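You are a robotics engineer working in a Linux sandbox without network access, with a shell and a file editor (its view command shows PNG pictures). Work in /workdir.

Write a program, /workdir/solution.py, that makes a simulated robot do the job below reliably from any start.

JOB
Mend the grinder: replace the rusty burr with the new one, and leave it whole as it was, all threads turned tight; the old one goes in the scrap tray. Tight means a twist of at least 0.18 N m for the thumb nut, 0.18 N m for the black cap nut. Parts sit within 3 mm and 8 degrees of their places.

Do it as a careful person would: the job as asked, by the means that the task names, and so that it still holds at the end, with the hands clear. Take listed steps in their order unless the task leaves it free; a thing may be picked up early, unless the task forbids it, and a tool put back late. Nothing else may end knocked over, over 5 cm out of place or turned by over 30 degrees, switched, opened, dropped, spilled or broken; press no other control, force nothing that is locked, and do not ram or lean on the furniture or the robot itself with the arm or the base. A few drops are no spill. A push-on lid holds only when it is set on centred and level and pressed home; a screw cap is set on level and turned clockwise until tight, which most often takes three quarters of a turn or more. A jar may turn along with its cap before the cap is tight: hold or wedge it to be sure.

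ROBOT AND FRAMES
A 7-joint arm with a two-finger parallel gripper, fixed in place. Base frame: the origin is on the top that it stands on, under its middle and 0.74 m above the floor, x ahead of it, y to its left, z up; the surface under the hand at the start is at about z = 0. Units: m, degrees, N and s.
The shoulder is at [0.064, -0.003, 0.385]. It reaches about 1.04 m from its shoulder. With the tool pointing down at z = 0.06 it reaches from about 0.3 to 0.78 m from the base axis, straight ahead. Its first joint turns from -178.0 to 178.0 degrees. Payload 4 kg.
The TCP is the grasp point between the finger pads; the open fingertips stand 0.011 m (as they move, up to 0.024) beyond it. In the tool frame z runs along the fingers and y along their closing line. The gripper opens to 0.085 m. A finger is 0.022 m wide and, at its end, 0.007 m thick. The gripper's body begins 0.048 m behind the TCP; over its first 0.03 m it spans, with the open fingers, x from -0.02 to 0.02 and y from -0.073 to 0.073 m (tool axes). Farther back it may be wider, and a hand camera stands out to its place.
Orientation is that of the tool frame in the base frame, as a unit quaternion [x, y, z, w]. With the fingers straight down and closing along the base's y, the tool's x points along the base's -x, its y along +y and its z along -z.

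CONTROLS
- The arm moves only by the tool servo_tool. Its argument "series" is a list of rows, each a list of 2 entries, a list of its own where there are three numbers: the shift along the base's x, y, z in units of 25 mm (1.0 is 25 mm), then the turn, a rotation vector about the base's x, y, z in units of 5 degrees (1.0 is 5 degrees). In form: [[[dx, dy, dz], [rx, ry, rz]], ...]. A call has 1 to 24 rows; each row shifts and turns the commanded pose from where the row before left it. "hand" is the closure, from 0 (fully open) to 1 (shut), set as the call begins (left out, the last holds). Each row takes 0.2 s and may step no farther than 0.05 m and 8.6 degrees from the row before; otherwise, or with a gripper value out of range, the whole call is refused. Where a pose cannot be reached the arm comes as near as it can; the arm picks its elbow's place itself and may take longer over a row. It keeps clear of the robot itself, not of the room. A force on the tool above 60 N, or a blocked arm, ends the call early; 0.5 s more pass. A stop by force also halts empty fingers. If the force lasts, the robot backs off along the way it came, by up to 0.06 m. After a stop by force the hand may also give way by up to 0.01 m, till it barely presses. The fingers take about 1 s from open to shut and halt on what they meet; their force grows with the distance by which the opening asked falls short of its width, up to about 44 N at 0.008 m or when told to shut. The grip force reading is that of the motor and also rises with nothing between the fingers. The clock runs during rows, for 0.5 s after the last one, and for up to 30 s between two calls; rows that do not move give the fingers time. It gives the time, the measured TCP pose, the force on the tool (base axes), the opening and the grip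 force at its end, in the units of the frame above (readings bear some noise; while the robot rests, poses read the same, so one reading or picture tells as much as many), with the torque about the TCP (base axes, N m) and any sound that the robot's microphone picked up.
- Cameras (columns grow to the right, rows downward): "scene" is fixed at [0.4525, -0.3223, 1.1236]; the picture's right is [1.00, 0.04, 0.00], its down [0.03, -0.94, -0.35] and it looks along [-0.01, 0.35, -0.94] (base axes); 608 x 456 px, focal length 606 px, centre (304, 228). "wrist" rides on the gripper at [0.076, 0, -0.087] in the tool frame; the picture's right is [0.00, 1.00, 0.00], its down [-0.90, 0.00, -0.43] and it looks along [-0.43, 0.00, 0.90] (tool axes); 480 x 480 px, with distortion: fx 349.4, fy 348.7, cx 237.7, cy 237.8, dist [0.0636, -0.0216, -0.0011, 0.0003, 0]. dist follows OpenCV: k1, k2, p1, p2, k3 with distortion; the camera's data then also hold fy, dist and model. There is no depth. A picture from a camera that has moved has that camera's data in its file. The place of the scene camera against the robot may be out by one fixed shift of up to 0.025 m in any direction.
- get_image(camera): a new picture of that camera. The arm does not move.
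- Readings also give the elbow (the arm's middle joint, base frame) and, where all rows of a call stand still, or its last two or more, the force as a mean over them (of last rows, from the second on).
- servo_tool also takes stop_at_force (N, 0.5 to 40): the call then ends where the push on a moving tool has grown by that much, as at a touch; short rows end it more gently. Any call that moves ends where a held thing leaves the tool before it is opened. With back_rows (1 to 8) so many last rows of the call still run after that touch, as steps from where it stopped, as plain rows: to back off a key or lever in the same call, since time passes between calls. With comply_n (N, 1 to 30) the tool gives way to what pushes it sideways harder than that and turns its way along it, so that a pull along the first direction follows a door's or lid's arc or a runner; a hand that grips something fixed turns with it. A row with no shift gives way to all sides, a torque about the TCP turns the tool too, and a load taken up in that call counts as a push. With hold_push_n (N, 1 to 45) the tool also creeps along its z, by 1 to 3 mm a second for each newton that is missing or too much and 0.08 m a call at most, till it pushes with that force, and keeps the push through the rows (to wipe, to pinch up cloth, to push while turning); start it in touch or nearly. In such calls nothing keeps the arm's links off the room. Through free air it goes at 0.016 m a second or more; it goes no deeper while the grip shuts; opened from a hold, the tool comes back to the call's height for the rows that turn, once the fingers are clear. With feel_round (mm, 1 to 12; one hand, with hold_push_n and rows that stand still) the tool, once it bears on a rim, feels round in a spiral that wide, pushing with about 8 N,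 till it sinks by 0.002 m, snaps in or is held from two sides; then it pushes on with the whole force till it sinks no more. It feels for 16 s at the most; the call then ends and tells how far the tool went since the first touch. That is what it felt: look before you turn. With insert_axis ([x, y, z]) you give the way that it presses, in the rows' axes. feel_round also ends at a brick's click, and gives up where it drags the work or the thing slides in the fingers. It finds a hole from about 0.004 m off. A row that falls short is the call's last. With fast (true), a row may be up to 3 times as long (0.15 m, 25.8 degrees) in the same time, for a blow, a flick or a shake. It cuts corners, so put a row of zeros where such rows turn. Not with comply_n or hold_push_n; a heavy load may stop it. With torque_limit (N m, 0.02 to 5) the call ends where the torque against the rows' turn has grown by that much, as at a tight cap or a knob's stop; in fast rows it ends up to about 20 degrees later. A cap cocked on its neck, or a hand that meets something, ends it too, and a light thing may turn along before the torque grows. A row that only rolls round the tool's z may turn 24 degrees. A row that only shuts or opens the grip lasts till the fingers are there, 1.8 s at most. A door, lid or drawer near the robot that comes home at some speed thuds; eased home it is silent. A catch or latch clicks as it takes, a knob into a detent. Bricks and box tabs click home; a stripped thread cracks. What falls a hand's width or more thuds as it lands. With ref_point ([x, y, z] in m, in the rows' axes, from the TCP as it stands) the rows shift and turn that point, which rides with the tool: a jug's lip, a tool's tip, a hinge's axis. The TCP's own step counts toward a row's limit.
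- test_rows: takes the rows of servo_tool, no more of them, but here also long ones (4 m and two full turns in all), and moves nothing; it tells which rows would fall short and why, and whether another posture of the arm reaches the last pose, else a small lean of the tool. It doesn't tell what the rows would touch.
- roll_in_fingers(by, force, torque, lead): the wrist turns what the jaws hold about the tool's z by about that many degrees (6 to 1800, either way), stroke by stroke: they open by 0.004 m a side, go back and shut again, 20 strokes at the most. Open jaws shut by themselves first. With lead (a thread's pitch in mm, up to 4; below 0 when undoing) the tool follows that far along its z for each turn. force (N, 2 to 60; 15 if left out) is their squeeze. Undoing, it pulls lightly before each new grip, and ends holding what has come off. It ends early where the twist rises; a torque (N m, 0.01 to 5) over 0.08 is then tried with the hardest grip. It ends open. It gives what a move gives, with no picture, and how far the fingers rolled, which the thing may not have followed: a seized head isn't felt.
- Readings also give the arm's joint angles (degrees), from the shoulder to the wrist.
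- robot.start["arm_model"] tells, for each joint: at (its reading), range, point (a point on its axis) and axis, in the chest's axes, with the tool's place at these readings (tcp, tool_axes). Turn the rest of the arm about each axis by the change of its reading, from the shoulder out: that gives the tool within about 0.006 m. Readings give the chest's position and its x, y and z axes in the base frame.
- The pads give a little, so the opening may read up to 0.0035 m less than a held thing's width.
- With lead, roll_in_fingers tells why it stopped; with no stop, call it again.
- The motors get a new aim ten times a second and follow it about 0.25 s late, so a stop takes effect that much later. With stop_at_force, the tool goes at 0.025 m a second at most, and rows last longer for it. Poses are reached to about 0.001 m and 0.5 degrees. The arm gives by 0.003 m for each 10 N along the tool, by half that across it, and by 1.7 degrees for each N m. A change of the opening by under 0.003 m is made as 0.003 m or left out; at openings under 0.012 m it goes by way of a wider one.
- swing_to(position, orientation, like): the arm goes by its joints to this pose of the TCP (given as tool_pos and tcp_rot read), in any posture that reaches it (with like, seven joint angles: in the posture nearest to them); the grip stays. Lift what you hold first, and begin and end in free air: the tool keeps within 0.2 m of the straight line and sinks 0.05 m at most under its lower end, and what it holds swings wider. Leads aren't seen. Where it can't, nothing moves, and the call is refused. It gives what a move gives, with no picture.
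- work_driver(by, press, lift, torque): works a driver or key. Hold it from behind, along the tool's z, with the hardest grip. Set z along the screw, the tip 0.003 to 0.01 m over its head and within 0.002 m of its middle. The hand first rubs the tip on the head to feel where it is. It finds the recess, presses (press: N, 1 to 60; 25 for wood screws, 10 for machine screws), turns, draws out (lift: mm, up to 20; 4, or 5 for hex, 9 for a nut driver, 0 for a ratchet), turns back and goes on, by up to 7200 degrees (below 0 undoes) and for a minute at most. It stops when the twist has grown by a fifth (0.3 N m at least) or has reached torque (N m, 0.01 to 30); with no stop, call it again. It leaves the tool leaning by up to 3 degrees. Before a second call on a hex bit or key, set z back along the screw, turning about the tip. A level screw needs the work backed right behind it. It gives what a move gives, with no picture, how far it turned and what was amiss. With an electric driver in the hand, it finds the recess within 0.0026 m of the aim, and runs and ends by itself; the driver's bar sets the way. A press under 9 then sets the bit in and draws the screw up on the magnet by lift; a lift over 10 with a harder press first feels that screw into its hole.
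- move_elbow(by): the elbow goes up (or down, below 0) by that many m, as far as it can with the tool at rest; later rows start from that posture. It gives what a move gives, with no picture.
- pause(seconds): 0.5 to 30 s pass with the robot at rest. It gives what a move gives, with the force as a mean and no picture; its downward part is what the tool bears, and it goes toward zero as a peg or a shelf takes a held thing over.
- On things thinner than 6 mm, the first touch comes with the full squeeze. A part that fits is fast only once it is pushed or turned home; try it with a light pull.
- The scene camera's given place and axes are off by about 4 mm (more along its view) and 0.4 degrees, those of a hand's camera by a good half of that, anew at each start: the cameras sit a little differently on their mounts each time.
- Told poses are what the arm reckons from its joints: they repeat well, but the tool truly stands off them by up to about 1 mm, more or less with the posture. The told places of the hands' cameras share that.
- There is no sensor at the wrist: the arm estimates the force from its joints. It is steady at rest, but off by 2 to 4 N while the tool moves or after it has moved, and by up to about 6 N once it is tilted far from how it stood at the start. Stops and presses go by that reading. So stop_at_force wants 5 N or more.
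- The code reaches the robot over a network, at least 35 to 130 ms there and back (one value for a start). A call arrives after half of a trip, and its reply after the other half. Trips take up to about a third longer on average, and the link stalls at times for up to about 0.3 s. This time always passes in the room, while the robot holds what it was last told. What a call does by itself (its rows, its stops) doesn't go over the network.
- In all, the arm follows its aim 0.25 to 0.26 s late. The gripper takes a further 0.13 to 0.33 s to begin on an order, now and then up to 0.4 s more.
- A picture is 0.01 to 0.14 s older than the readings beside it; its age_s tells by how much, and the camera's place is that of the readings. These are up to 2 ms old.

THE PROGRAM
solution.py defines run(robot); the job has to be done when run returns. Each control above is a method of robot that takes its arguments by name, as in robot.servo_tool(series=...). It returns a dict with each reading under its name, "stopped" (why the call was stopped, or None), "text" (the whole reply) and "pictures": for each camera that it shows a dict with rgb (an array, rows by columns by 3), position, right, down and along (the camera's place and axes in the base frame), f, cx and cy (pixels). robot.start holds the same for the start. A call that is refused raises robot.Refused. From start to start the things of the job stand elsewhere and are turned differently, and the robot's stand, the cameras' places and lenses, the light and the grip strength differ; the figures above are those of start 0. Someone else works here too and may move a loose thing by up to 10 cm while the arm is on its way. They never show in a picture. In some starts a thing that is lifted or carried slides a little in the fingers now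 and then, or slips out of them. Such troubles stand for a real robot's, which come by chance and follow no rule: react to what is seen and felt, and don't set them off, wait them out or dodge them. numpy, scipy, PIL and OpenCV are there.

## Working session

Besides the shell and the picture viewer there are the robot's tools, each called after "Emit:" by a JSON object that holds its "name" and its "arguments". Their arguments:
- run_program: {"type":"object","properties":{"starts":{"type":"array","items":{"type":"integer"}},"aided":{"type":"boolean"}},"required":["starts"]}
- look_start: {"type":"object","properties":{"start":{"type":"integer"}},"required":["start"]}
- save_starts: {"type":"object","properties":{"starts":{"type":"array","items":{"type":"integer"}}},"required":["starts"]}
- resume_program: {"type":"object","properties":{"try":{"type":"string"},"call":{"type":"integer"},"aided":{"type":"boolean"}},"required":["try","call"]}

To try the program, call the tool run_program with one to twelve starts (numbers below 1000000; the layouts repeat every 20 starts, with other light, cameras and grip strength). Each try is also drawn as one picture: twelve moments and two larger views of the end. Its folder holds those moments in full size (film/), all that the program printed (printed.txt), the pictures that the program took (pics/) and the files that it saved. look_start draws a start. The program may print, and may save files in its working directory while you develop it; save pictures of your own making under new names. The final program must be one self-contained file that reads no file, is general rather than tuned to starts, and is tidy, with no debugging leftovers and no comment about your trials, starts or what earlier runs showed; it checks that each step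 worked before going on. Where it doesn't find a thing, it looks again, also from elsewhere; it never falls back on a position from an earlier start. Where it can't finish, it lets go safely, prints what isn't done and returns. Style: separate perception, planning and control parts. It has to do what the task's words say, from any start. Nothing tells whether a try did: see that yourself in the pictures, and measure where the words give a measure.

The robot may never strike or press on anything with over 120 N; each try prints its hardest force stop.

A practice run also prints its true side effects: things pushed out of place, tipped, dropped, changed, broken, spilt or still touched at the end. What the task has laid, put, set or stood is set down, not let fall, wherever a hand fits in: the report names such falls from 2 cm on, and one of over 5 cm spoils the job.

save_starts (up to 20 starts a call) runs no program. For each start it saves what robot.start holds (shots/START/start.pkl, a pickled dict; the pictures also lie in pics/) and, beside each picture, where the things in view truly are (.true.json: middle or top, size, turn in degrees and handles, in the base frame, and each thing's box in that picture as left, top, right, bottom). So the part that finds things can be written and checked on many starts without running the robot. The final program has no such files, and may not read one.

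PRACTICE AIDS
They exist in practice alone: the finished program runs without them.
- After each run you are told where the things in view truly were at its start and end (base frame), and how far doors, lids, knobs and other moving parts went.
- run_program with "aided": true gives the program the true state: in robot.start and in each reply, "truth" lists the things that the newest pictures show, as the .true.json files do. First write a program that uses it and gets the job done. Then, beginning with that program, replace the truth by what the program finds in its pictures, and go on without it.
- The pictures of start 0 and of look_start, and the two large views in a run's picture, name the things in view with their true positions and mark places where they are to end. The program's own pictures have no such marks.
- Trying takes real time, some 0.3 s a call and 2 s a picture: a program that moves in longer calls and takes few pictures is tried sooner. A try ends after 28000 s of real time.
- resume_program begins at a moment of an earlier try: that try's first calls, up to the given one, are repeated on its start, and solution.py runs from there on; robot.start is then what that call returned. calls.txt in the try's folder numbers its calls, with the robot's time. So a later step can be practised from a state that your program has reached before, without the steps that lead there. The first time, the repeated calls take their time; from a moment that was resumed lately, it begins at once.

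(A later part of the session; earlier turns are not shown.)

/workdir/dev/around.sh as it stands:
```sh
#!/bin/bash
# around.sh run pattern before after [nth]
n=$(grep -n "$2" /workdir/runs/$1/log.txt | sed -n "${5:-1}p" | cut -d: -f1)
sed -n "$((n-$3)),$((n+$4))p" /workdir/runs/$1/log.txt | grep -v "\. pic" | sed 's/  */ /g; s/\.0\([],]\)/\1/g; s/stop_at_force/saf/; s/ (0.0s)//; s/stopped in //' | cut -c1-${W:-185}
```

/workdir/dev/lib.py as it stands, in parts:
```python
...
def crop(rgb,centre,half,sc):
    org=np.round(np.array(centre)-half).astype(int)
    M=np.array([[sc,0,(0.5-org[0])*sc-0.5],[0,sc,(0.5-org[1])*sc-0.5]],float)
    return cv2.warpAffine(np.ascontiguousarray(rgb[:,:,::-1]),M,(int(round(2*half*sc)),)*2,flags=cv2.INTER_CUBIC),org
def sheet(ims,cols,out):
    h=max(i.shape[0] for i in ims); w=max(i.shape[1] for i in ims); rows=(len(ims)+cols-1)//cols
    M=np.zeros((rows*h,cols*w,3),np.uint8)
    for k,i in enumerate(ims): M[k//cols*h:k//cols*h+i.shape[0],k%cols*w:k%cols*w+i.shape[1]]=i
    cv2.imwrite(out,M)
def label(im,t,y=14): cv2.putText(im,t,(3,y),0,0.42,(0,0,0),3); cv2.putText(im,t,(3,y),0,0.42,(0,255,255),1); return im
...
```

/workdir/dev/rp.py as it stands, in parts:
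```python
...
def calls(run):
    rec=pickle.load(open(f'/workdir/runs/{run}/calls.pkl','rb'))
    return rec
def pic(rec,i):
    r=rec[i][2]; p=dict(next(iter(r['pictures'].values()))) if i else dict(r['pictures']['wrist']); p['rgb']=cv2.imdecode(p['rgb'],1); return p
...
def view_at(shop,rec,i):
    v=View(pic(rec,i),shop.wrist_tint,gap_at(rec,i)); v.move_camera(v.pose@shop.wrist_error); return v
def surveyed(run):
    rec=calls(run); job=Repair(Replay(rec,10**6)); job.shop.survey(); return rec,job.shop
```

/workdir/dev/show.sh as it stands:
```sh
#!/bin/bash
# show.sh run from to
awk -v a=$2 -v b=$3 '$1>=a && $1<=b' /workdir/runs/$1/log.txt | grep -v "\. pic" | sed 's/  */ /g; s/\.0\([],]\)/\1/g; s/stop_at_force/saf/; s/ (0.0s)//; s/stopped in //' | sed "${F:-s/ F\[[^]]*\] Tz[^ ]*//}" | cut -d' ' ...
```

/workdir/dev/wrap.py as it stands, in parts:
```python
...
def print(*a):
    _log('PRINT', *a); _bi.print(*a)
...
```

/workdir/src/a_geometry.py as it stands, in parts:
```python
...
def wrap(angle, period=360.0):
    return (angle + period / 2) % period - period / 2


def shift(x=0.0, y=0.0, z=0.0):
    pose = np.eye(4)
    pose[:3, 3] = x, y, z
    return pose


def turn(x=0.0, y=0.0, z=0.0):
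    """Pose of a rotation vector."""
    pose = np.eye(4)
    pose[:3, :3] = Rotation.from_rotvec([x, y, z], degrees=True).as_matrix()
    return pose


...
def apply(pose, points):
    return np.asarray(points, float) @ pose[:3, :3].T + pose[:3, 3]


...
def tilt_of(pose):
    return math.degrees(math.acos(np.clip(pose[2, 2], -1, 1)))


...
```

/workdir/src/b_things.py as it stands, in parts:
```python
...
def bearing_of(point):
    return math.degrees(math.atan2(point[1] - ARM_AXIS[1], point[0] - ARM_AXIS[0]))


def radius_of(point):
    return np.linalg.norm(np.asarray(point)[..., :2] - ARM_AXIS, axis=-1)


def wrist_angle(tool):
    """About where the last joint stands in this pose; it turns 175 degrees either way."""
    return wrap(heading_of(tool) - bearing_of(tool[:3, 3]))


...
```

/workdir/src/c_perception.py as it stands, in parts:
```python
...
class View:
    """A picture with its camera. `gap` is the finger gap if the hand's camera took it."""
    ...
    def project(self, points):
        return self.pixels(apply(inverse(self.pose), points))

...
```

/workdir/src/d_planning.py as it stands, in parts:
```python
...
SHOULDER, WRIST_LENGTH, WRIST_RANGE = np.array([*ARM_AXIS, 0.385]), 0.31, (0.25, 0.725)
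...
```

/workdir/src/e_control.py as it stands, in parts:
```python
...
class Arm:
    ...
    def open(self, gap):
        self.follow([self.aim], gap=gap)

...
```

```bash
cd /workdir; cat > dev/t18.py <<'EOF'
exec(open('/workdir/dev/rp.py').read())
run=sys.argv[1]; name=sys.argv[2]; ids=[int(a) for a in sys.argv[3:]]
rec,shop=surveyed(run)
ims=[]
for i in ids:
    while rec[i][0]!='get_image': i+=1
    v=view_at(shop,rec,i) if rec[i][1]['camera']=='wrist' else View(pic(rec,i))
    T=[t for t in rec[i][2].get('truth',[]) if name in t['name']]
    if not T: ims.append(label(cv2.resize(pic(rec,i)['rgb'][:,:,::-1],(400,400)),f'{i} none')); continue
    t=min(T,key=lambda t:np.linalg.norm(np.array(t['centre'])-(v.tool[:3,3] if v.tool is not None else 0)))
    im,org=crop(pic(rec,i)['rgb'],v.project([t['centre']])[0],100,2)
    ims.append(label(im,f"{i} {t['centre']} tilt {t['tilt']}"))
sheet(ims,3,'/workdir/v/b.png')
EOF
python dev/t18.py 017_start8 'thumb nut' 331 333 335 338 342 348
```

```text
(no output)
```

View /workdir/v/b.png

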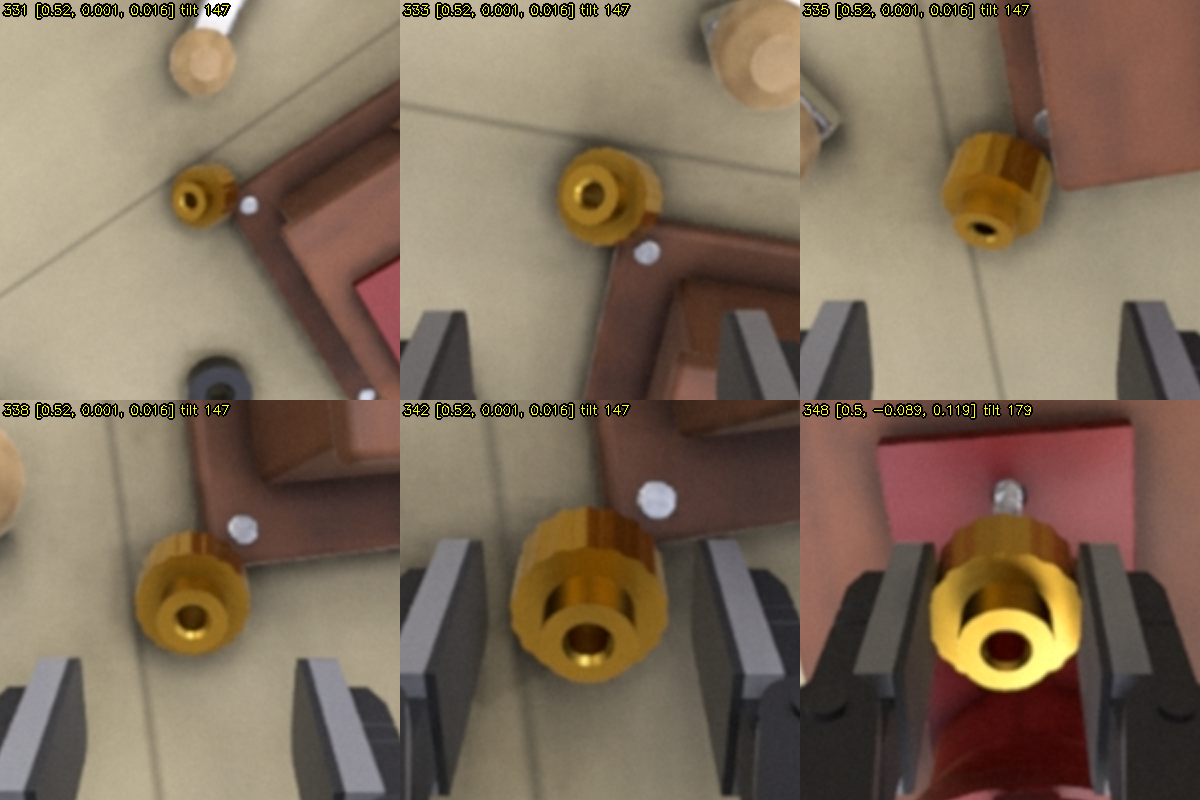

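```bash
cd /workdir; grep "PRINT\|INJECTED" runs/017_start10/log.txt | cut -c1-150; n=$(grep INJECTED runs/017_start10/log.txt | tail -1 | awk '{print $1}'); W=170 dev/show.sh 017_start10 $((n-6)) $((n+12)); echo; grep "PRINT\|INJECTED" runs/017_start16/log.txt | cut -c1-150; grep "STOP" runs/017_start16/log.txt | grep -v "torque grew\|changed by as much" | sed 's/  */ /g' | cut -c1-230
```

```text
 163  450.6 PRINT Trouble while trying to take off the right thumb nut: it slipped out of the fingers.
 357  867.6   INJECTED TIP
 361  888.3 PRINT Trouble while trying to fit the left thumb nut: tipped.
 447 1084.5 PRINT Trouble while trying to fit the collar: it slipped out of the fingers.
 490 1151.1   INJECTED TIP
 494 1168.0 PRINT Trouble while trying to fit the crank: tipped.
 608 1464.7 PRINT Stopped: the crank was not found. Not done: fit the crank; fit the cap nut; check the grinder and draw the hand clear.
484 ~ track grinder crank 0.65 at [442,4,24] yaw 45 tilt 0.0 ERR [-0.2,1.4,0] dyaw 0.2 truetilt 0
485 . servo 1 d[0,0,0] r[0,0,0] {'hand': 1.0} -> p[472.5,-26.7,26.4] h-44 g23.9 J5,-15,15,-26 
485 = held [0.7,0,25.9] crook 0.0 regrasps 0 next 0
487 . servo 15 d[0,0,273.8] r[0,0,0] -> p[472.4,-26.8,300.8] h-44 g23.9 J14,-6,58,-34 
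488 . swing 0 d[0,0,0] r[0,0,0] -> p[646.6,4.9,266] h0 g23.9 J31,44,97,-33 
490 . servo 11 d[-0.2,-0.5,-199.3] r[0,0,-0] {'saf': 10} -> p[646,3.9,67.5] h-2 g23.9 J30,40,105,-36 
490 INJECTED TIP
491 . servo 1 d[0,0,0] r[0,0,0] {'hand': 0.48} -> p[646,4,67.5] h-2 g44.1 J29,39,104,-36 
492 . servo 4 d[-0.3,49.8,4.4] r[0,0,0] -> p[645.5,32.6,70] h-1 g44.1 J32,40,114,-29 OUTOFREACH
492 _UNWIND
493 . servo 15 d[0,0,260.2] r[0,0,0] {'saf': 20} -> p[645.7,32.7,330.5] h-1 g44.1 J38,39,100,-24 
494 . swing 0 d[0,0,0] r[0,0,0] -> p[645.4,32.8,381] h3 g44.1 J21,-14,88,8 heard: thud, thud, thud
494 PRINT Trouble while trying to fit the crank: tipped.
494 RECOVER
495 . servo 1 d[0,0,0] r[0,0,0] {'hand': 0.47} -> p[645.4,32.9,380.5] h3 g44.1 J21,-14,88,8 
496 . pause 0 d[0,0,0] r[0,0,0] {'seconds': 2} -> p[645.4,32.8,380.5] h3 g44.1 J21,-14,88,8 
496 FIT crank
496 FIND crank
497 . servo 7 d[0,0,-130.8] r[0,0,0] -> p[645.5,33,248.7] h3 g44.1 J19,-15,68,10 
498 ~ candidates grinder crank 0.15 [495,238,88]; 0.07 [478,224,12] (0.6s)
498 _INSPECT crank
499 . servo 18 d[-198,189.9,-15.7] r[0,-0,-28] -> p[447.2,222.6,233.1] h-25 g44.1 J27,-18,50,-38 
501 . servo 16 d[0.4,0.3,-0.3] r[-0,0,110] -> p[447.9,222.8,233] h85 g44.1 J-3,2,50,53 
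502 ~ identify grinder crank 0.05 at [478,211,15] yaw -89 tilt 82.0 ERR [-59.6,964.5,741.2] dyaw -162.4 truetilt 82 (0.5s)

 218  564.3   INJECTED TIP
 222  577.2 PRINT Trouble while trying to put the rusty burr in the scrap tray: tipped.
 284  679.7   INJECTED TIP
 288  692.1 PRINT Trouble while trying to fit the new burr: tipped.
 336  786.9   INJECTED TIP
 340  803.2 PRINT Trouble while trying to fit the hopper: tipped.
 465 1042.7 PRINT Trouble while trying to fit the left thumb nut: it slipped out of the fingers.
 510 1109.4 PRINT Trouble while trying to fit the left thumb nut: it slipped out of the fingers.
 528 1134.3 PRINT Trouble while trying to fit the left thumb nut: it is not where it was expected.
 621 1343.8 PRINT Trouble while trying to fit the collar: it slipped out of the fingers.
 759 1627.4 PRINT Done: the burr is changed, the threads are tight and the old burr is in the tray.
 204 539.2 . swing 0 d[0.0,0.0,0.0] r[0.0,0.0,0.0] -> p[297.2,476.7,277.9] h94 F[0.0,1.1,-1.7] Tz-0.08 g24.8 J-66,42,-30,59 STOP the arm was blocked (upper arm on something outside); the commanded po 
 206 540.7 . servo 11 d[-15.0,-37.8,-193.4] r[4.0,2.0,1.0] {'stop_at_force': 10} -> p[291.3,477.3,267.2] h95 F[-2.2,0.3,-2.0] Tz-0.26 g24.8 J-64,44,-30,60 STOP stopped in row 2: the arm was blocked (upper arm on something outside)
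 208 543.1 . swing 0 d[0.0,0.0,0.0] r[0.0,0.0,0.0] -> p[228.7,453.8,285.5] h102 F[-1.0,-0.9,-1.8] Tz-0.12 g24.8 J-64,46,-30,61 STOP the arm was blocked (upper arm on something outside); the commanded po 
 210 544.5 . servo 12 d[-31.1,-13.9,-203.3] r[2.0,3.0,3.0] {'stop_at_force': 10} -> p[222.8,454.6,274.8] h103 F[-0.7,-0.4,-0.5] Tz-0.1 g24.8 J-63,48,-29,62 STOP stopped in row 1: the arm was blocked; the commanded pose is now the 
 214 552.0 . servo 12 d[0.3,0.3,-200.0] r[0.0,0.0,-0.0] {'stop_at_force': 10} -> p[172.5,459.8,184.6] h109 F[1.2,-1.8,-1.5] Tz0.12 g24.8 J-59,66,-17,59 STOP stopped in row 7: the arm was blocked (upper arm on something outside) 
 272 654.2 . swing 0 d[0.0,0.0,0.0] r[0.0,0.0,0.0] -> p[311.1,359.9,257.0] h94 F[-0.1,-0.5,-2.2] Tz0.08 g24.8 J-68,30,-12,68 STOP the arm was blocked (upper arm on something outside); the commanded po 
 274 660.5 . servo 10 d[16.8,-64.1,-166.4] r[16.0,-0.0,-14.0] {'stop_at_force': 10} -> p[319.7,331.2,181.0] h88 F[-2.0,0.8,-1.4] Tz-0.18 g24.8 J-36,76,-43,42 STOP stopped in row 5: the arm was blocked (upper arm on something outsi
 276 665.4 . swing 0 d[0.0,0.0,0.0] r[0.0,0.0,0.0] -> p[342.6,309.1,266.2] h82 F[-0.7,1.0,-2.9] Tz-0.08 g24.8 J-49,66,-37,43 STOP the arm was blocked (forearm on something outside); the commanded pose 
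 278 667.1 . servo 11 d[-15.6,-31.2,-191.1] r[7.0,1.0,-4.0] {'stop_at_force': 10} -> p[338.2,308.0,251.9] h83 F[-1.4,1.4,-0.9] Tz-0.14 g24.8 J-47,68,-38,45 STOP stopped in row 2: the arm was blocked (forearm on something outside);
 287 685.0 . servo 13 d[0.0,0.0,237.9] r[0.0,0.0,0.0] {'stop_at_force': 20} -> p[188.8,413.7,121.4] h108 F[-1.2,-0.7,0.3] Tz-0.24 g45.2 J-37,98,-40,32 STOP stopped in row 2: the arm was blocked (upper arm on something outside) 
 382 874.3 . swing 0 d[0.0,0.0,0.0] r[0.0,0.0,0.0] -> p[305.1,502.8,242.7] h101 F[0.3,0.3,0.7] Tz0.0 g24.8 J-70,43,-13,59 STOP the arm was blocked; the commanded pose is now the measured one 
 384 876.0 . servo 11 d[11.3,-35.8,-176.7] r[8.0,2.0,-8.0] {'stop_at_force': 10} -> p[298.9,502.5,223.2] h101 F[0.2,0.0,-0.9] Tz0.05 g24.8 J-69,46,-14,60 STOP stopped in row 2: the arm was blocked (upper arm on something outside) 
 386 878.8 . swing 0 d[0.0,0.0,0.0] r[0.0,0.0,0.0] -> p[299.7,490.6,287.3] h99 F[0.0,0.5,-0.6] Tz0.17 g24.8 J-72,42,-18,58 STOP the arm was blocked (upper arm on something outside); the commanded po 
 388 880.3 . servo 12 d[-0.6,-23.5,-211.2] r[5.0,2.0,-5.0] {'stop_at_force': 10} -> p[295.8,491.1,275.6] h99 F[-0.8,-0.4,-2.1] Tz-0.01 g24.8 J-70,43,-18,59 STOP stopped in row 2: the arm was blocked (upper arm on something outside
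 390 882.8 . swing 0 d[0.0,0.0,0.0] r[0.0,0.0,0.0] -> p[278.4,476.4,290.8] h100 F[-1.9,0.7,1.7] Tz-0.15 g24.8 J-70,44,-21,60 STOP the arm was blocked (upper arm on something outside); the commanded po 
 392 884.4 . servo 12 d[-14.3,-27.2,-211.2] r[4.0,5.0,-3.0] {'stop_at_force': 10} -> p[277.6,475.4,278.0] h100 F[0.6,1.1,0.3] Tz0.16 g24.8 J-68,45,-22,61 STOP stopped in row 2: the arm was blocked (upper arm on something outside) 
 394 886.7 . swing 0 d[0.0,0.0,0.0] r[0.0,0.0,0.0] -> p[283.0,463.7,293.6] h99 F[-1.3,0.5,-2.2] Tz-0.1 g24.8 J-69,44,-23,60 STOP the arm was blocked (upper arm on something outside); the commanded po 
 396 888.1 . servo 15 d[46.5,-158.4,-221.1] r[6.0,6.0,-19.0] {'stop_at_force': 10} -> p[276.9,461.1,288.0] h99 F[-0.4,1.0,-0.5] Tz0.03 g24.8 J-68,44,-23,61 STOP stopped in row 1: the arm was blocked (upper arm on something outside
 397 889.4 . swing 0 d[0.0,0.0,0.0] r[0.0,0.0,0.0] -> p[271.2,462.5,282.2] h101 F[-0.1,0.4,-1.1] Tz0.07 g24.8 J-68,45,-22,61 STOP the arm was blocked (upper arm on something outside); the commanded po 
 399 890.7 . servo 16 d[69.4,-174.3,-219.0] r[4.0,9.0,8.0] {'stop_at_force': 10} -> p[264.9,460.7,278.1] h102 F[-0.1,1.1,1.0] Tz0.07 g24.8 J-67,46,-21,62 STOP stopped in row 1: the arm was blocked (upper arm on something outside) 
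 401 893.0 . swing 0 d[0.0,0.0,0.0] r[0.0,0.0,0.0] -> p[235.6,455.2,289.0] h103 F[-0.5,0.3,0.4] Tz-0.04 g24.8 J-67,46,-25,62 STOP the arm was blocked (upper arm on something outside); the commanded po 
 403 894.6 . servo 12 d[-23.2,-5.7,-206.5] r[3.0,6.0,-0.0] {'stop_at_force': 10} -> p[234.2,455.2,275.6] h104 F[-0.7,0.1,-1.3] Tz-0.02 g24.8 J-65,47,-24,63 STOP stopped in row 2: the arm was blocked (upper arm on something outside
 406 897.7 . swing 0 d[0.0,0.0,0.0] r[0.0,0.0,0.0] -> p[250.0,452.7,297.2] h101 F[-1.9,-0.7,-1.3] Tz-0.21 g24.8 J-65,50,-28,54 STOP the arm was blocked (upper arm on something outside); the commanded po 
 408 899.7 . servo 14 d[99.9,-39.6,-221.4] r[4.0,6.0,-15.0] {'stop_at_force': 10} -> p[257.4,449.9,274.2] h100 F[-1.2,1.3,-1.9] Tz-0.1 g24.8 J-62,52,-28,56 STOP stopped in row 2: the arm was blocked (upper arm on something outside
 411 902.0 . swing 0 d[0.0,0.0,0.0] r[0.0,0.0,0.0] -> p[279.6,452.5,294.8] h98 F[-1.0,0.6,0.0] Tz-0.06 g24.8 J-65,51,-28,54 STOP the arm was blocked (upper arm on something outside); the commanded po 
 413 903.3 . servo 12 d[36.4,-3.5,-212.0] r[3.0,6.0,-6.0] {'stop_at_force': 10} -> p[278.9,453.7,287.1] h98 F[1.4,1.1,0.1] Tz0.25 g24.8 J-64,52,-28,54 STOP stopped in row 1: the arm was blocked (upper arm on something outside) 
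 414 904.9 . swing 0 d[0.0,0.0,0.0] r[0.0,0.0,0.0] -> p[262.2,461.5,282.6] h101 F[-2.6,0.6,-1.0] Tz-0.14 g24.8 J-65,51,-25,57 STOP the arm was blocked (upper arm on something outside); the commanded po 
 416 906.1 . servo 15 d[-176.1,28.0,-213.0] r[-3.0,8.0,79.0] {'stop_at_force': 10} -> p[255.2,463.4,277.6] h104 F[-0.2,0.2,-0.3] Tz-0.07 g24.8 J-66,55,-21,54 STOP stopped in row 1: the arm was blocked (upper arm on something outsi
 465 1042.7 . servo 15 d[0.0,0.0,265.1] r[0.0,0.0,0.0] -> p[530.4,471.7,108.5] h49 F[0.8,1.2,1.7] Tz0.03 g0.0 J-11,11,64,-1 STOP stopped in row 4: the held thing left the tool; the commanded pose is 
 510 1109.4 . servo 16 d[89.9,-131.9,61.8] r[0.0,0.0,109.0] -> p[581.9,425.1,113.1] h97 F[1.5,2.2,0.8] Tz-0.03 g0.0 J-12,12,66,53 STOP stopped in row 7: the held thing left the tool; the commanded pose is 
 619 1340.9 . swing 0 d[0.0,0.0,0.0] r[0.0,0.0,0.0] -> p[326.6,514.0,257.0] h97 F[-0.4,-0.2,-0.2] Tz0.12 g0.0 J-69,45,-19,54 STOP the held thing left the tool; the commanded pose is now the measured o heard: thud
 621 1343.8 . servo 11 d[42.0,-43.9,-174.1] r[6.0,1.0,-9.0] {'stop_at_force': 10} -> p[325.3,509.4,211.7] h96 F[-0.3,1.4,1.8] Tz-0.04 g0.0 J-67,52,-18,55 STOP stopped in row 4: the arm was blocked; the commanded pose is now the m 
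 647 1382.5 . servo 2 d[0.0,0.0,0.0] r[0.0,0.0,0.0] {'hold_push_n': 8, 'feel_round': 3} -> p[549.9,339.6,156.3] h37 F[-0.1,2.2,0.8] Tz0.03 g31.2 J4,-4,56,5 STOP stopped in row 2: it sank and bears again, or is held from two sides;
 668 1410.4 . swing 0 d[0.0,0.0,0.0] r[0.0,0.0,0.0] -> p[355.4,322.5,246.8] h-5 F[-0.8,0.5,-1.0] Tz-0.06 g24.0 J-62,39,-22,-28 STOP the arm was blocked (upper arm on something outside); the commanded po 
 670 1411.6 . servo 11 d[20.3,-62.1,-177.1] r[9.0,-1.0,-8.0] {'stop_at_force': 10} -> p[356.3,321.3,241.8] h-1 F[-1.4,2.7,-0.7] Tz-0.26 g24.0 J-61,40,-23,-27 STOP stopped in row 1: the arm was blocked (upper arm on something outsi
 706 1468.7 . servo 12 d[0.5,0.6,-200.1] r[0.0,0.0,-0.0] {'stop_at_force': 10} -> p[348.0,243.8,106.2] h133 F[-2.8,-1.1,1.2] Tz-0.28 g26.8 J-22,-32,86,156 STOP stopped in row 10: the arm was blocked (upper arm on something outside
 715 1475.6 . swing 0 d[0.0,0.0,0.0] r[0.0,0.0,0.0] -> p[212.7,390.3,247.9] h137 F[-2.1,1.2,-0.3] Tz-0.09 g26.8 J-60,-21,48,131 STOP the arm was blocked; the commanded pose is now the measured one 
```

```bash
cd /workdir; dev/around.sh 017_start1 'not where it was' 22 50 | cut -c1-175
```

```text
 266 648.2 _UNWIND
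 267 657.7 . servo 12 d[0,0,217.9] r[0,0,0] {'saf': 20} -> p[107.5,289.2,329.8] h67 F[1,-0.1,-2.2] Tz0.18 g46.4 J-39,-38,70,60 
 268 661.7 . swing 0 d[0,0,0] r[0,0,0] -> p[109.3,296.1,380.2] h81 F[-1.2,0.1,-1.6] Tz-0.17 g46.4 J-13,0,68,-0 
 268 661.7 PRINT Trouble while trying to fit the hopper: tipped.
 268 661.7 RECOVER
 269 662.5 . servo 1 d[0,0,0] r[0,0,0] {'hand': 0.46} -> p[109.4,296,379.9] h81 F[-1.2,-0.1,-1.8] Tz-0.16 g46.4 J-13,0,68,-0 
 270 665.1 . pause 0 d[0,0,0] r[0,0,0] {'seconds': 2} -> p[109.4,296,379.9] h81 F[-1.2,0.1,-1.7] Tz-0.15 g46.4 J-13,0,68,-0 
 270 665.1 FIT hopper
 270 665.1 FIND hopper
 271 667.2 . servo 7 d[0,0,-130] r[0,0,0] -> p[109.6,295.7,249.8] h81 F[1,1.5,0.2] Tz0.04 g46.4 J-10,3,41,-3 
 272 667.2 ~ candidates grinder hopper 0.63 [23,335,-0] (0.3s)
 272 667.2 _INSPECT hopper
 273 670.6 . servo 11 d[-86.8,38.5,-9.6] r[-0,-0,71] -> p[22.6,334.1,240.2] h151 F[-0.9,0.1,-2.6] Tz0.07 g46.4 J-29,15,42,39 
 275 674.7 . servo 16 d[0.1,0.1,0] r[0,0,-110] -> p[22.5,334.2,240] h41 F[-0.6,0.7,-0.1] Tz0.17 g46.4 J-12,6,41,-61 
 276 674.7 ~ identify grinder hopper 0.60 at [23,335,30] yaw 154 tilt 0.2 ERR [2.3,0.1,-0.2] dyaw 0.0 truetilt 0 (1.1s)
 276 674.7 PICK hopper
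 278 678.8 . servo 7 d[0.3,0,-120] r[-0,-0,23] {'hand': 0.6} -> p[22.9,333.6,119.5] h64 F[-1.4,0.4,-1.8] Tz0.13 g33.6 J-12,22,19,-54 
 279 678.8 ~ track grinder hopper 0.02 at [26,340,30] yaw 153 tilt 0.0 ERR [25.6,-57.1,-0] dyaw -4.5 truetilt 0
 279 678.8 PRINT Trouble while trying to fit the hopper: it is not where it was expected.
 279 678.8 RECOVER
 280 680.2 . servo 1 d[0,0,0] r[0,0,0] {'hand': 0.47} -> p[23,333.7,119.6] h64 F[-1.5,0.3,-1.9] Tz0.13 g44.3 J-12,22,19,-54 
 281 682.9 . pause 0 d[0,0,0] r[0,0,0] {'seconds': 2} -> p[23,333.7,119.6] h64 F[-1.2,0.4,-1.9] Tz0.12 g44.3 J-12,22,19,-54 
 281 682.9 FIT hopper
 281 682.9 FIND hopper
 282 685.0 . servo 7 d[0,0,130.3] r[0,-0,0] -> p[22.9,334.4,250.5] h64 F[0.2,1.5,-1.5] Tz0.0 g44.3 J-24,10,44,-44 
 283 685.0 ~ candidates grinder hopper 0.67 [-2,407,-0] (0.2s)
 283 685.0 _INSPECT hopper
 284 687.3 . servo 6 d[-24.7,72.1,-10.6] r[0,-0,-20] -> p[-1.5,407.1,239.6] h44 F[-0.9,-0.2,0.6] Tz0.06 g44.3 J-17,11,48,-65 
 286 691.5 . servo 16 d[-0.6,-0.3,0.6] r[-0,0,110] -> p[-1.4,406.6,240.1] h153 F[-1,3.2,-1.4] Tz0.02 g44.3 J-47,30,53,26 
 287 691.5 ~ identify grinder hopper 0.60 at [-2,407,30] yaw 157 tilt 0.2 ERR [2.5,0.3,-0.2] dyaw 0.0 truetilt 0 (1.5s)
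 287 691.5 PICK hopper
 289 697.1 . servo 13 d[-0.2,0.3,-119.7] r[-0,-0,-86] {'hand': 0.6} -> p[-1.8,406.6,119.9] h67 F[-3,0.1,-0.2] Tz-0.04 g33.6 J-13,18,29,-48 
 290 697.1 ~ track grinder hopper 0.63 at [-1,407,30] yaw 157 tilt 0.1 ERR [2.5,0.4,-0] dyaw 0.0 truetilt 0
 292 698.6 . servo 2 d[-0.2,0.2,-10.2] r[0,-0,0] -> p[-1.5,406.2,109.9] h67 F[-3.1,-0.8,-0.6] Tz0.01 g33.6 J-13,18,27,-48 
 293 701.0 . servo 4 d[0,0,-40] r[0,0,0] {'saf': 8} -> p[-1.5,406.7,69.8] h67 F[1,-1.2,-0.3] Tz-0.03 g33.6 J-10,20,21,-50 
 294 701.0 ~ track grinder hopper 0.57 at [-1,408,30] yaw 157 tilt 0.2 ERR [2.6,0.6,-0] dyaw 0.1 truetilt 0
 295 702.8 . servo 1 d[0,0,0] r[0,0,0] {'hand': 1.0} -> p[-1.5,406.8,70.1] h67 F[0.5,-1.2,0.2] Tz0.05 g26.0 J-10,20,21,-50 
 295 702.8 = held [0.7,0,69.8] crook 0.2 regrasps 0 next 0
 295 702.8 LINE_UP hopper
 297 705.4 . servo 4 d[0,0,40] r[0,0,0] {'saf': 20} -> p[-1.2,407.1,109.6] h67 F[1.1,0.4,-4.5] Tz-0.23 g26.0 J-12,18,27,-48 
 298 710.8 . servo 24 d[380.6,-25.3,104.5] r[0,0,84] -> p[378.9,382.5,213.3] h151 F[-0.9,0.9,-2.8] Tz-0.01 g26.0 J-46,37,60,71 
 299 713.2 . servo 9 d[122.1,-92.6,36.3] r[0,0,29] -> p[500.6,289,249.6] h180 F[-0.8,1.1,-3] Tz-0.14 g26.0 J-55,42,70,115 
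 299 713.2 CHECK_HOLD
 300 713.2 ~ follow grinder hopper 0.51 at [500,290,209] yaw -90 tilt 0.2 ERR [-0.6,-0.3,-0.6] dyaw -0.4 truetilt 1
 300 713.2 = held [0.5,0.4,70.2] crook 0.2 slid 0.4
 301 714.8 . servo 3 d[0.7,-0.7,-8.6] r[0,-0,0] {'saf': 8} -> p[501.3,288.9,241.1] h-180 F[-0.7,1.2,-3.7] Tz0.05 g26.0 J-55,42,70,115 
 302 714.8 SLIDE_ON hopper
 303 720.4 . servo 24 d[0,0,-47.9] r[0,0,0] {'saf': 6} -> p[501.5,288.8,192.9] h-180 F[-1.3,0.7,-4.5] Tz-0.11 g26.0 J-52,45,64,113 
 304 723.1 . servo 24 d[0,0,-47.9] r[0,0,0] {'saf': 6} -> p[500.8,289,177.8] h-180 F[-0.8,0.5,-3.9] Tz-0.02 g26.0 J-51,46,62,112 STOP row 10: the force on the tool changed by 
 305 735.2 . servo 2 d[0,0,0] r[0,0,0] {'hold_push_n': 8, 'feel_round': 3} -> p[498.6,290.3,139] h179 F[-2.1,2.5,-1.9] Tz0.07 g26.0 J-48,49,57,108 STOP row 2: it sank and bear
 306 736.4 . servo 4 d[0,0,-5.9] r[0,0,0] {'saf': 6} -> p[498.5,290.3,139] h179 F[-2,2.5,-2.7] Tz0.07 g26.0 J-48,49,57,108 STOP row 3: the force on the tool changed by as much
 306 736.4 LET_GO
 307 737.7 . servo 1 d[0,0,0] r[0,0,0] {'hand': 0.6} -> p[498.7,290.4,139.2] h179 F[-2.1,2.6,-0.8] Tz0.13 g33.6 J-48,49,57,108 
 308 739.5 . servo 6 d[-0.8,0.6,50] r[0,0,0] -> p[497.6,290.5,189.2] h179 F[-1.5,0.6,-1.1] Tz-0.13 g33.6 J-50,46,62,111 
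 309 739.5 ~ follow grinder hopper 0.61 at [501,290,96] yaw -90 tilt 0.3 ERR [1.7,-0.8,-3.6] dyaw 0.0 truetilt 0
 309 739.5 FIT right thumb nut
 309 739.5 PICK right thumb nut
 311 741.3 . servo 3 d[0,0,25.4] r[0,0,0] -> p[498,290.9,214.3] h179 F[-2.2,0.9,-1.3] Tz-0.17 g33.6 J-52,44,65,112 
 312 744.8 . servo 12 d[-164,71.7,-128.9] r[1,0,-66] {'hand': 0.55} -> p[333.9,362.2,85.4] h113 F[1.1,1.4,-0.9] Tz0.02 g37.6 J-25,37,33,28 
 313 745.8 . servo 2 d[0,0,-1.3] r[0,0,0] {'saf': 10} -> p[333.7,362.2,84.2] h113 F[1.1,1.1,-0.6] Tz-0.02 g37.6 J-25,37,33,28 
```

```bash
cd /workdir; dev/around.sh 017_start1 'stopped on its way' 8 8 | cut -c1-215; echo ....; dev/around.sh 017_start1 'held back' 12 12 | cut -c1-215; echo ....;  dev/around.sh 017_start13 'stopped on its way' 8 8 | cut -c1-215
```

```text
 537 1246.9 . servo 23 d[0,0,-22] r[0,0,0] {'saf': 6} -> p[17.2,386.9,23.1] h127 F[0.5,-1.5,0.4] Tz0.18 g31.3 J-2,52,-73,40 STOP row 11: the force on the tool changed by as much as was 
 537 1246.9 LET_GO
 538 1248.8 . servo 1 d[0,0,0] r[0,0,0] {'hand': 0.41} -> p[17.2,386.9,23.1] h127 F[0,-1.3,-0.5] Tz0.2 g50.4 J-2,52,-73,40 
 539 1250.6 . servo 6 d[24.8,-32.6,28.7] r[0,0,0] -> p[42.7,355,51] h127 F[0.1,-1.1,-1.7] Tz0.18 g50.4 J2,59,-73,42 
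 539 1250.6 FIND collar
 540 1251.7 . servo 2 d[0,0,9.5] r[0,0,0] -> p[42.6,355,61] h127 F[1,-0.2,-2.4] Tz0.25 g50.4 J2,59,-72,42 
 541 1253.1 . servo 15 d[0,0,188.9] r[-44,-33,0] -> p[42.7,354.5,70.7] h127 F[1.3,-1.3,-1.5] Tz0.23 g50.4 J-26,34,-46,66 OUTOFREACH
 542 1254.2 . servo 2 d[-0.4,-0,-9.4] r[4,3,0] -> p[42.1,355.1,60.9] h128 F[1,-2.2,-0.9] Tz0.28 g50.4 J-26,43,-45,67 
 542 1254.2 PRINT Trouble while trying to fit the collar: the arm stopped on its way.
 542 1254.2 RECOVER
 543 1255.0 . servo 1 d[0,0,0] r[0,0,0] {'hand': 0.41} -> p[41.9,355.1,61.1] h128 F[1,-2.4,-1] Tz0.27 g50.4 J-26,43,-45,67 
 544 1257.7 . pause 0 d[0,0,0] r[0,0,0] {'seconds': 2} -> p[41.9,355,61.1] h128 F[0.9,-2.4,-0.9] Tz0.25 g50.4 J-26,43,-45,67 
 544 1257.7 _UNWIND
 545 1259.8 . servo 15 d[0,0,269.1] r[0,0,0] {'saf': 20} -> p[42.4,355.8,91.9] h128 F[1.7,1,-1.4] Tz0.42 g50.4 J-43,17,-34,93 OUTOFREACH
 546 1266.1 . swing 0 d[0,0,0] r[0,0,0] -> p[42.6,356,380.3] h93 F[-0.5,0.1,-1.8] Tz0.05 g50.4 J-4,1,69,-1 
 546 1266.1 FIT collar
 546 1266.1 FIND collar
....
 718 1582.9 CHECK_HOLD
 719 1582.9 ~ follow black cap nut 0.65 at [99,382,54] yaw 114 tilt 20.0 ERR [-1.2,-1.2,-2.6] dyaw 0.0 truetilt 20
 719 1582.9 = held [-7.6,0.3,22.7] crook 62.9 slid 0.6
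 720 1584.2 . servo 2 d[0.1,-0.4,0] r[-0,0,0] -> p[103.5,367.9,65.9] h114 F[-1.7,-1,-0.3] Tz0.02 g26.5 J-71,143,60,-44 
 721 1586.3 . servo 3 d[0,0,-31.6] r[0,0,0] {'saf': 8} -> p[103.5,368.3,34] h114 F[-0.5,-0.8,-0.3] Tz0.22 g26.5 J-66,148,58,-41 
 722 1589.8 . servo 23 d[0,0,-22] r[0,0,0] {'saf': 6} -> p[103.7,368.2,24] h114 F[0.4,-0.9,0.5] Tz0.39 g26.5 J-65,149,58,-40 STOP row 14: the force on the tool changed by as much as was
 722 1589.8 LET_GO
 723 1591.0 . servo 1 d[0,0,0] r[0,0,0] {'hand': 0.51} -> p[103.7,368.2,24] h114 F[0.2,-0.7,-0.6] Tz0.4 g42.4 J-65,149,58,-40 
 724 1593.0 . servo 7 d[14,-31.1,36.6] r[0,0,0] -> p[116.5,343.5,53.2] h114 F[-0.4,-1.7,-0.9] Tz0.21 g42.4 J-82,131,74,-19 OUTOFREACH
 724 1593.0 FIND cap nut
 725 1593.9 . servo 2 d[0,0,11] r[0,0,0] -> p[117.4,344.9,58.1] h114 F[-0.1,-2.4,-1.9] Tz0.08 g42.4 J-84,130,75,-19 OUTOFREACH
 725 1593.9 PRINT Trouble while trying to fit the cap nut: the hand was held back as it rose.
 725 1593.9 RECOVER
 726 1595.2 . servo 1 d[0,0,0] r[0,0,0] {'hand': 0.47} -> p[117.3,344.8,58.1] h114 F[0.1,-2.5,-2] Tz0.1 g45.1 J-84,130,75,-19 
 727 1597.9 . pause 0 d[0,0,0] r[0,0,0] {'seconds': 2} -> p[117.3,344.8,58.1] h114 F[0,-2.4,-1.9] Tz0.1 g45.1 J-84,130,75,-19 
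 727 1597.9 _UNWIND
 728 1598.9 . servo 15 d[0,0,272] r[0,0,0] {'saf': 20} -> p[118.8,345.7,67.2] h115 F[0,-1.6,-2.3] Tz0.04 g45.1 J-86,128,75,-20 OUTOFREACH
 729 1608.1 . swing 0 d[0,0,0] r[0,0,0] -> p[118.8,346.4,380.6] h80 F[-0.3,2.5,-0.8] Tz0.04 g45.1 J-14,2,69,-2 
 729 1608.1 FIT cap nut
 729 1608.1 FIND cap nut
 730 1610.2 . servo 7 d[0,0,-130.5] r[-0,0,0] -> p[118.8,345.6,249.5] h80 F[-1.3,1.1,-1.1] Tz0.14 g45.1 J-11,5,44,-5 
 731 1610.2 ~ candidates black cap nut 0.64 [102,376,-0]; 0.26 [-141,148,13]; 0.07 [265,342,0]; 0.05 [179,362,13] (0.6s)
 731 1610.2 _INSPECT cap nut
....
 710 1478.7 . servo 23 d[0,0,-22] r[0,0,0] {'saf': 6} -> p[481.6,230.3,24.3] h29 F[0.9,1.6,2.7] Tz0.27 g27.0 J3,0,-90,-3 STOP row 12: the force on the tool changed by as much as was ask
 710 1478.7 LET_GO
 711 1479.9 . servo 1 d[0,0,0] r[0,0,0] {'hand': 0.51} -> p[481.5,230.3,24.6] h29 F[0.1,2.4,2.5] Tz0.19 g41.4 J3,0,-91,-3 
 712 1481.7 . servo 6 d[-36,-19.6,28.7] r[0,0,0] -> p[445.8,210.2,52.1] h29 F[-0.5,3,1.3] Tz0.07 g41.4 J-10,2,-101,13 
 712 1481.7 FIND cap nut
 713 1485.1 . servo 2 d[0,0,9.3] r[0,0,0] -> p[446.6,211.2,61.5] h29 F[0.1,2.5,2] Tz0.19 g42.2 J-55,4,-98,83 
 714 1486.3 . servo 15 d[0,0,188.1] r[-26,48,0] -> p[446.4,214,65.1] h29 F[-0.6,2.7,0.5] Tz0.19 g41.4 J-62,1,-100,92 STOP row 2: the arm was blocked (upper arm on something outside) 
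 715 1487.2 . servo 2 d[-1,-3.4,-2.9] r[1,-1,-1] -> p[451,215.9,72.8] h30 F[-0.7,2.2,1.2] Tz0.27 g41.4 J-63,2,-100,94 STOP row 2: the arm was blocked (upper arm on something outside) 
 715 1487.2 PRINT Trouble while trying to fit the cap nut: the arm stopped on its way.
 715 1487.2 RECOVER
 716 1488.6 . servo 1 d[0,0,0] r[0,0,0] {'hand': 0.47} -> p[450.9,215.7,72.8] h30 F[0.4,2.8,1.7] Tz0.29 g44.8 J-62,2,-100,94 
 717 1491.2 . pause 0 d[0,0,0] r[0,0,0] {'seconds': 2} -> p[450.9,215.7,72.8] h30 F[0.5,2.7,1.6] Tz0.32 g44.8 J-62,2,-100,94 
 717 1491.2 _UNWIND
 718 1492.1 . servo 14 d[0,0,257.5] r[0,0,0] {'saf': 20} -> p[456.2,215.4,79.8] h31 F[-0.5,2.9,2.6] Tz0.13 g44.8 J-64,2,-100,96 STOP row 1: the arm was blocked (upper arm on something o
 719 1501.5 . swing 0 d[0,0,0] r[0,0,0] -> p[456,215.3,380.7] h29 F[0.2,1.2,-1.1] Tz0.22 g44.8 J4,-2,74,2 
 719 1501.5 FIT cap nut
 719 1501.5 FIND cap nut
```

```bash
cd /workdir; grep -c "PRINT.*slipped out" runs/01[1236]_start*/log.txt | grep -v ":0"; grep -c "PRINT.*slid in" runs/01[1236]_start*/log.txt | grep -v ":0";  ls -d runs/01[1236]_start* | wc -l
cat > dev/t19.py <<'EOF'
exec(open('/workdir/dev/rp.py').read())
rows=[]
for r in sorted(sum((glob.glob(f'/workdir/runs/{a}_start*') for a in sys.argv[1:]),[])):
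    rec=calls(r.split('/')[-1]); inj=False
    for i,(n,k,rep) in enumerate(rec):
        if not isinstance(rep,dict) or 'tcp_rot' not in rep: continue
        T=shift(*rep['tool_pos'])@turn(*Rotation.from_quat(rep['tcp_rot']).as_rotvec(degrees=True))
        lean=180-tilt_of(T)
        if n=='servo_tool' and 'hand' in k and len(k['series'])==1 and 10<lean<60:
            w=apply(T,[0,0,-WRIST_LENGTH]); J=rep['joint angles']
            d=wrap(math.degrees(math.atan2(T[1,2],T[0,2]))-bearing_of(w))
            rows.append((round(abs(d)),round(lean),round(float(radius_of(w)),2),round(wrist_angle(T)),[round(j) for j in J[1:]],round(rep['elbow'][2],2),r[-10:],i))
last=None
for x in sorted(rows):
    if x[:3]!=last: print(*x)
    last=x[:3]
print([ (j['range']) for j in rec[0][2]['arm_model']['joints']] if 'joints' in rec[0][2]['arm_model'] else rec[0][2]['arm_model'])
EOF
python dev/t19.py 014 015 017
```

```text
runs/012_start0/log.txt:1
runs/013_start4/log.txt:1
runs/016_start100/log.txt:1
30
0 14 0.58 0 [66, -21, 77, 39, 30, -28] 0.56 14_start11 447
0 15 0.3 0 [51, 7, 134, 16, -20, -17] 0.65 017_start1 514
0 15 0.48 0 [56, -2, 100, 9, 9, -8] 0.62 17_start16 554
0 15 0.57 0 [65, -20, 78, 39, 28, -28] 0.56 14_start11 457
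0 52 0.38 0 [75, -27, 112, -7, -56, 32] 0.5 15_start10 404
0 54 0.23 0 [80, 3, 136, 0, -91, -3] 0.46 17_start13 711
1 10 0.7 0 [77, 2, 36, -3, 58, 1] 0.48 17_start10 213
1 15 0.38 0 [53, 1, 119, 4, -6, -4] 0.64 17_start13 687
1 15 0.41 0 [54, 0, 112, 7, -1, -6] 0.64 14_start11 334
1 15 0.53 0 [60, 5, 88, -13, 18, 11] 0.6 17_start13 448
1 15 0.56 0 [66, -25, 81, 49, 29, -36] 0.56 14_start11 496
1 55 0.19 1 [115, -62, 145, 2, -100, 94] 0.21 17_start13 716
9 15 0.67 8 [75, -8, 47, 7, 43, 6] 0.5 17_start16 545
11 20 0.27 8 [90, -85, 139, -66, -84, 97] 0.39 015_start8 320
14 15 0.56 -13 [63, -14, 81, 36, 26, -43] 0.58 14_start11 438
16 10 0.52 -15 [53, -3, 91, 13, 26, -28] 0.64 15_start10 271
18 17 0.29 13 [92, -89, 136, -71, -85, 108] 0.38 015_start8 315
21 15 0.48 19 [58, -11, 98, 16, 11, 9] 0.61 14_start11 325
26 15 0.47 -22 [56, 10, 103, -9, 8, -19] 0.62 17_start13 678
33 14 0.59 29 [66, -37, 72, 40, 40, 8] 0.56 14_start11 472
33 15 0.6 30 [72, -36, 69, 42, 37, 8] 0.52 14_start11 466
34 12 0.26 29 [26, -32, 138, 43, 12, -9] 0.76 15_start13 67
39 15 0.28 -150 [56, -22, 137, -19, -23, -118] 0.63 017_start1 636
43 12 0.26 29 [17, -11, 135, -14, 20, 48] 0.79 14_start13 89
44 12 0.27 29 [24, -13, 138, -15, 11, 50] 0.77 14_start13 85
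50 12 0.55 56 [53, -38, 82, 29, 47, 39] 0.64 17_start16 68
57 12 0.49 58 [48, -40, 96, 29, 40, 38] 0.67 015_start1 68
58 27 0.24 143 [97, -68, 142, 122, 107, 25] 0.34 017_start1 713
60 43 0.22 31 [113, -65, 141, 149, 58, -40] 0.23 017_start1 723
63 15 0.28 51 [52, 9, 139, 50, -27, 14] 0.64 017_start1 505
63 60 0.26 -31 [84, -17, 129, -50, -93, -14] 0.43 015_start8 385
67 52 0.22 -31 [81, 13, 139, -45, -62, -48] 0.45 015_start8 364
68 15 0.63 -61 [70, -8, 60, 29, 48, -85] 0.53 14_start11 487
68 43 0.21 34 [126, -84, 145, 130, 75, -19] 0.14 017_start1 726
68 55 0.22 31 [82, -2, 137, 52, -73, 40] 0.44 017_start1 538
69 47 0.25 36 [67, -4, 138, 51, -57, 30] 0.55 017_start1 646
72 15 0.72 -66 [85, 34, 24, -21, 69, -68] 0.42 17_start13 439
73 10 0.28 53 [60, -105, 127, 58, 72, -12] 0.6 14_start13 218
74 12 0.55 60 [54, -42, 82, 28, 51, 44] 0.64 14_start11 104
74 32 0.55 59 [72, -33, 81, -2, 25, 83] 0.52 17_start10 378
75 38 0.25 -136 [70, 26, 140, -119, 72, 15] 0.53 015_start8 354
79 55 0.2 35 [84, -26, 142, 43, -45, 67] 0.43 017_start1 543
81 60 0.34 -46 [76, 13, 116, -76, -48, -17] 0.48 14_start11 354
83 55 0.59 -61 [89, 51, 68, 5, 36, -103] 0.39 17_start16 491
88 30 0.34 117 [57, 36, 128, 4, 2, 85] 0.61 015_start8 338
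88 32 0.29 60 [61, -10, 133, 62, -26, 32] 0.59 017_start1 348
98 30 0.47 -102 [60, -5, 101, -49, 34, -37] 0.59 14_start11 666
100 15 0.47 -89 [56, 5, 101, -38, 32, -45] 0.62 17_start13 702
100 30 0.47 -99 [56, -3, 102, -47, 38, -38] 0.62 14_start11 668
101 42 0.47 77 [73, -54, 100, 18, 33, 89] 0.51 14_start11 678
103 43 0.47 78 [74, -55, 99, 19, 34, 91] 0.5 14_start11 682
103 44 0.47 79 [75, -56, 99, 19, 35, 92] 0.5 14_start11 686
103 45 0.47 80 [75, -56, 99, 19, 36, 93] 0.5 14_start11 690
104 30 0.66 89 [80, -33, 50, 64, 77, 48] 0.46 14_start11 507
104 32 0.47 -54 [69, 41, 101, -15, 29, -60] 0.53 017_start8 343
104 46 0.48 80 [76, -58, 99, 19, 37, 94] 0.49 14_start11 694
106 32 0.65 -92 [81, 47, 57, -19, 61, -98] 0.45 17_start13 463
108 15 0.69 78 [78, -9, 39, 25, 70, 62] 0.47 17_start16 481
108 38 0.65 -89 [77, 7, 53, -46, 71, -48] 0.48 17_start10 388
113 38 0.65 83 [78, 8, 52, 28, 69, 51] 0.47 15_start10 394
113 52 0.65 -92 [90, 49, 49, -4, 71, -114] 0.38 15_start10 315
113 55 0.67 -91 [96, 60, 39, -13, 79, -111] 0.33 17_start10 289
117 38 0.43 -89 [66, -24, 106, -21, 32, -40] 0.56 017_start1 358
134 38 0.71 59 [89, -9, 24, 35, 96, 40] 0.39 15_start10 305
135 38 0.68 59 [81, 9, 42, 18, 84, 40] 0.45 17_start13 473
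159 30 0.56 -29 [82, -57, 80, -134, -75, 124] 0.45 015_start8 376
167 15 0.71 -15 [82, 13, 30, -16, 84, -8] 0.44 17_start10 280
180 15 0.47 0 [58, -16, 100, 21, 41, -18] 0.61 017_start1 529
180 30 0.66 0 [77, -4, 49, 4, 84, -2] 0.48 14_start11 345
{'at': [3.76, 29.03, -37.66, 69.36, 17.19, 86.95, 141.2], 'range': [[-175.0, 175.0], [-126.0, 126.0], [-175.0, 175.0], [2.0, 145.0], [-175.0, 175.0], [-117.0, 117.0], [-175.0, 175.0]], 'point': [[0.06, 0.0, -0.1283], [0.0604, -0.0054, 0.0], [0.1626, -0.005, 0.184], [0.2608, 0.0065, 0.3698], [0.4195, 0.1414, 0.361], [0.502, 0.2077, 0.3556], [0.502, 0.2082, 0.1882]], 'axis': [[0.0, 0.0, 1.0], [-0.0656, 0.9978, 0.0], [-0.4842, -0.0318, -0.8744], [-0.5851, 0.7548, 0.2965], [-0.7795, -0.6243, 0.0512], [-0.6251, 0.7806, 0.0014], [-0.0007, -0.0024, 1.0]], 'slides': [False, False, False, False, False, False, False], 'tcp': [0.5021, 0.2086, 0.0461], 'tool_axes': [[-1.0, 0.002, -0.0007], [0.002, 1.0, 0.0024], [0.0007, 0.0024, -1.0]]}
```

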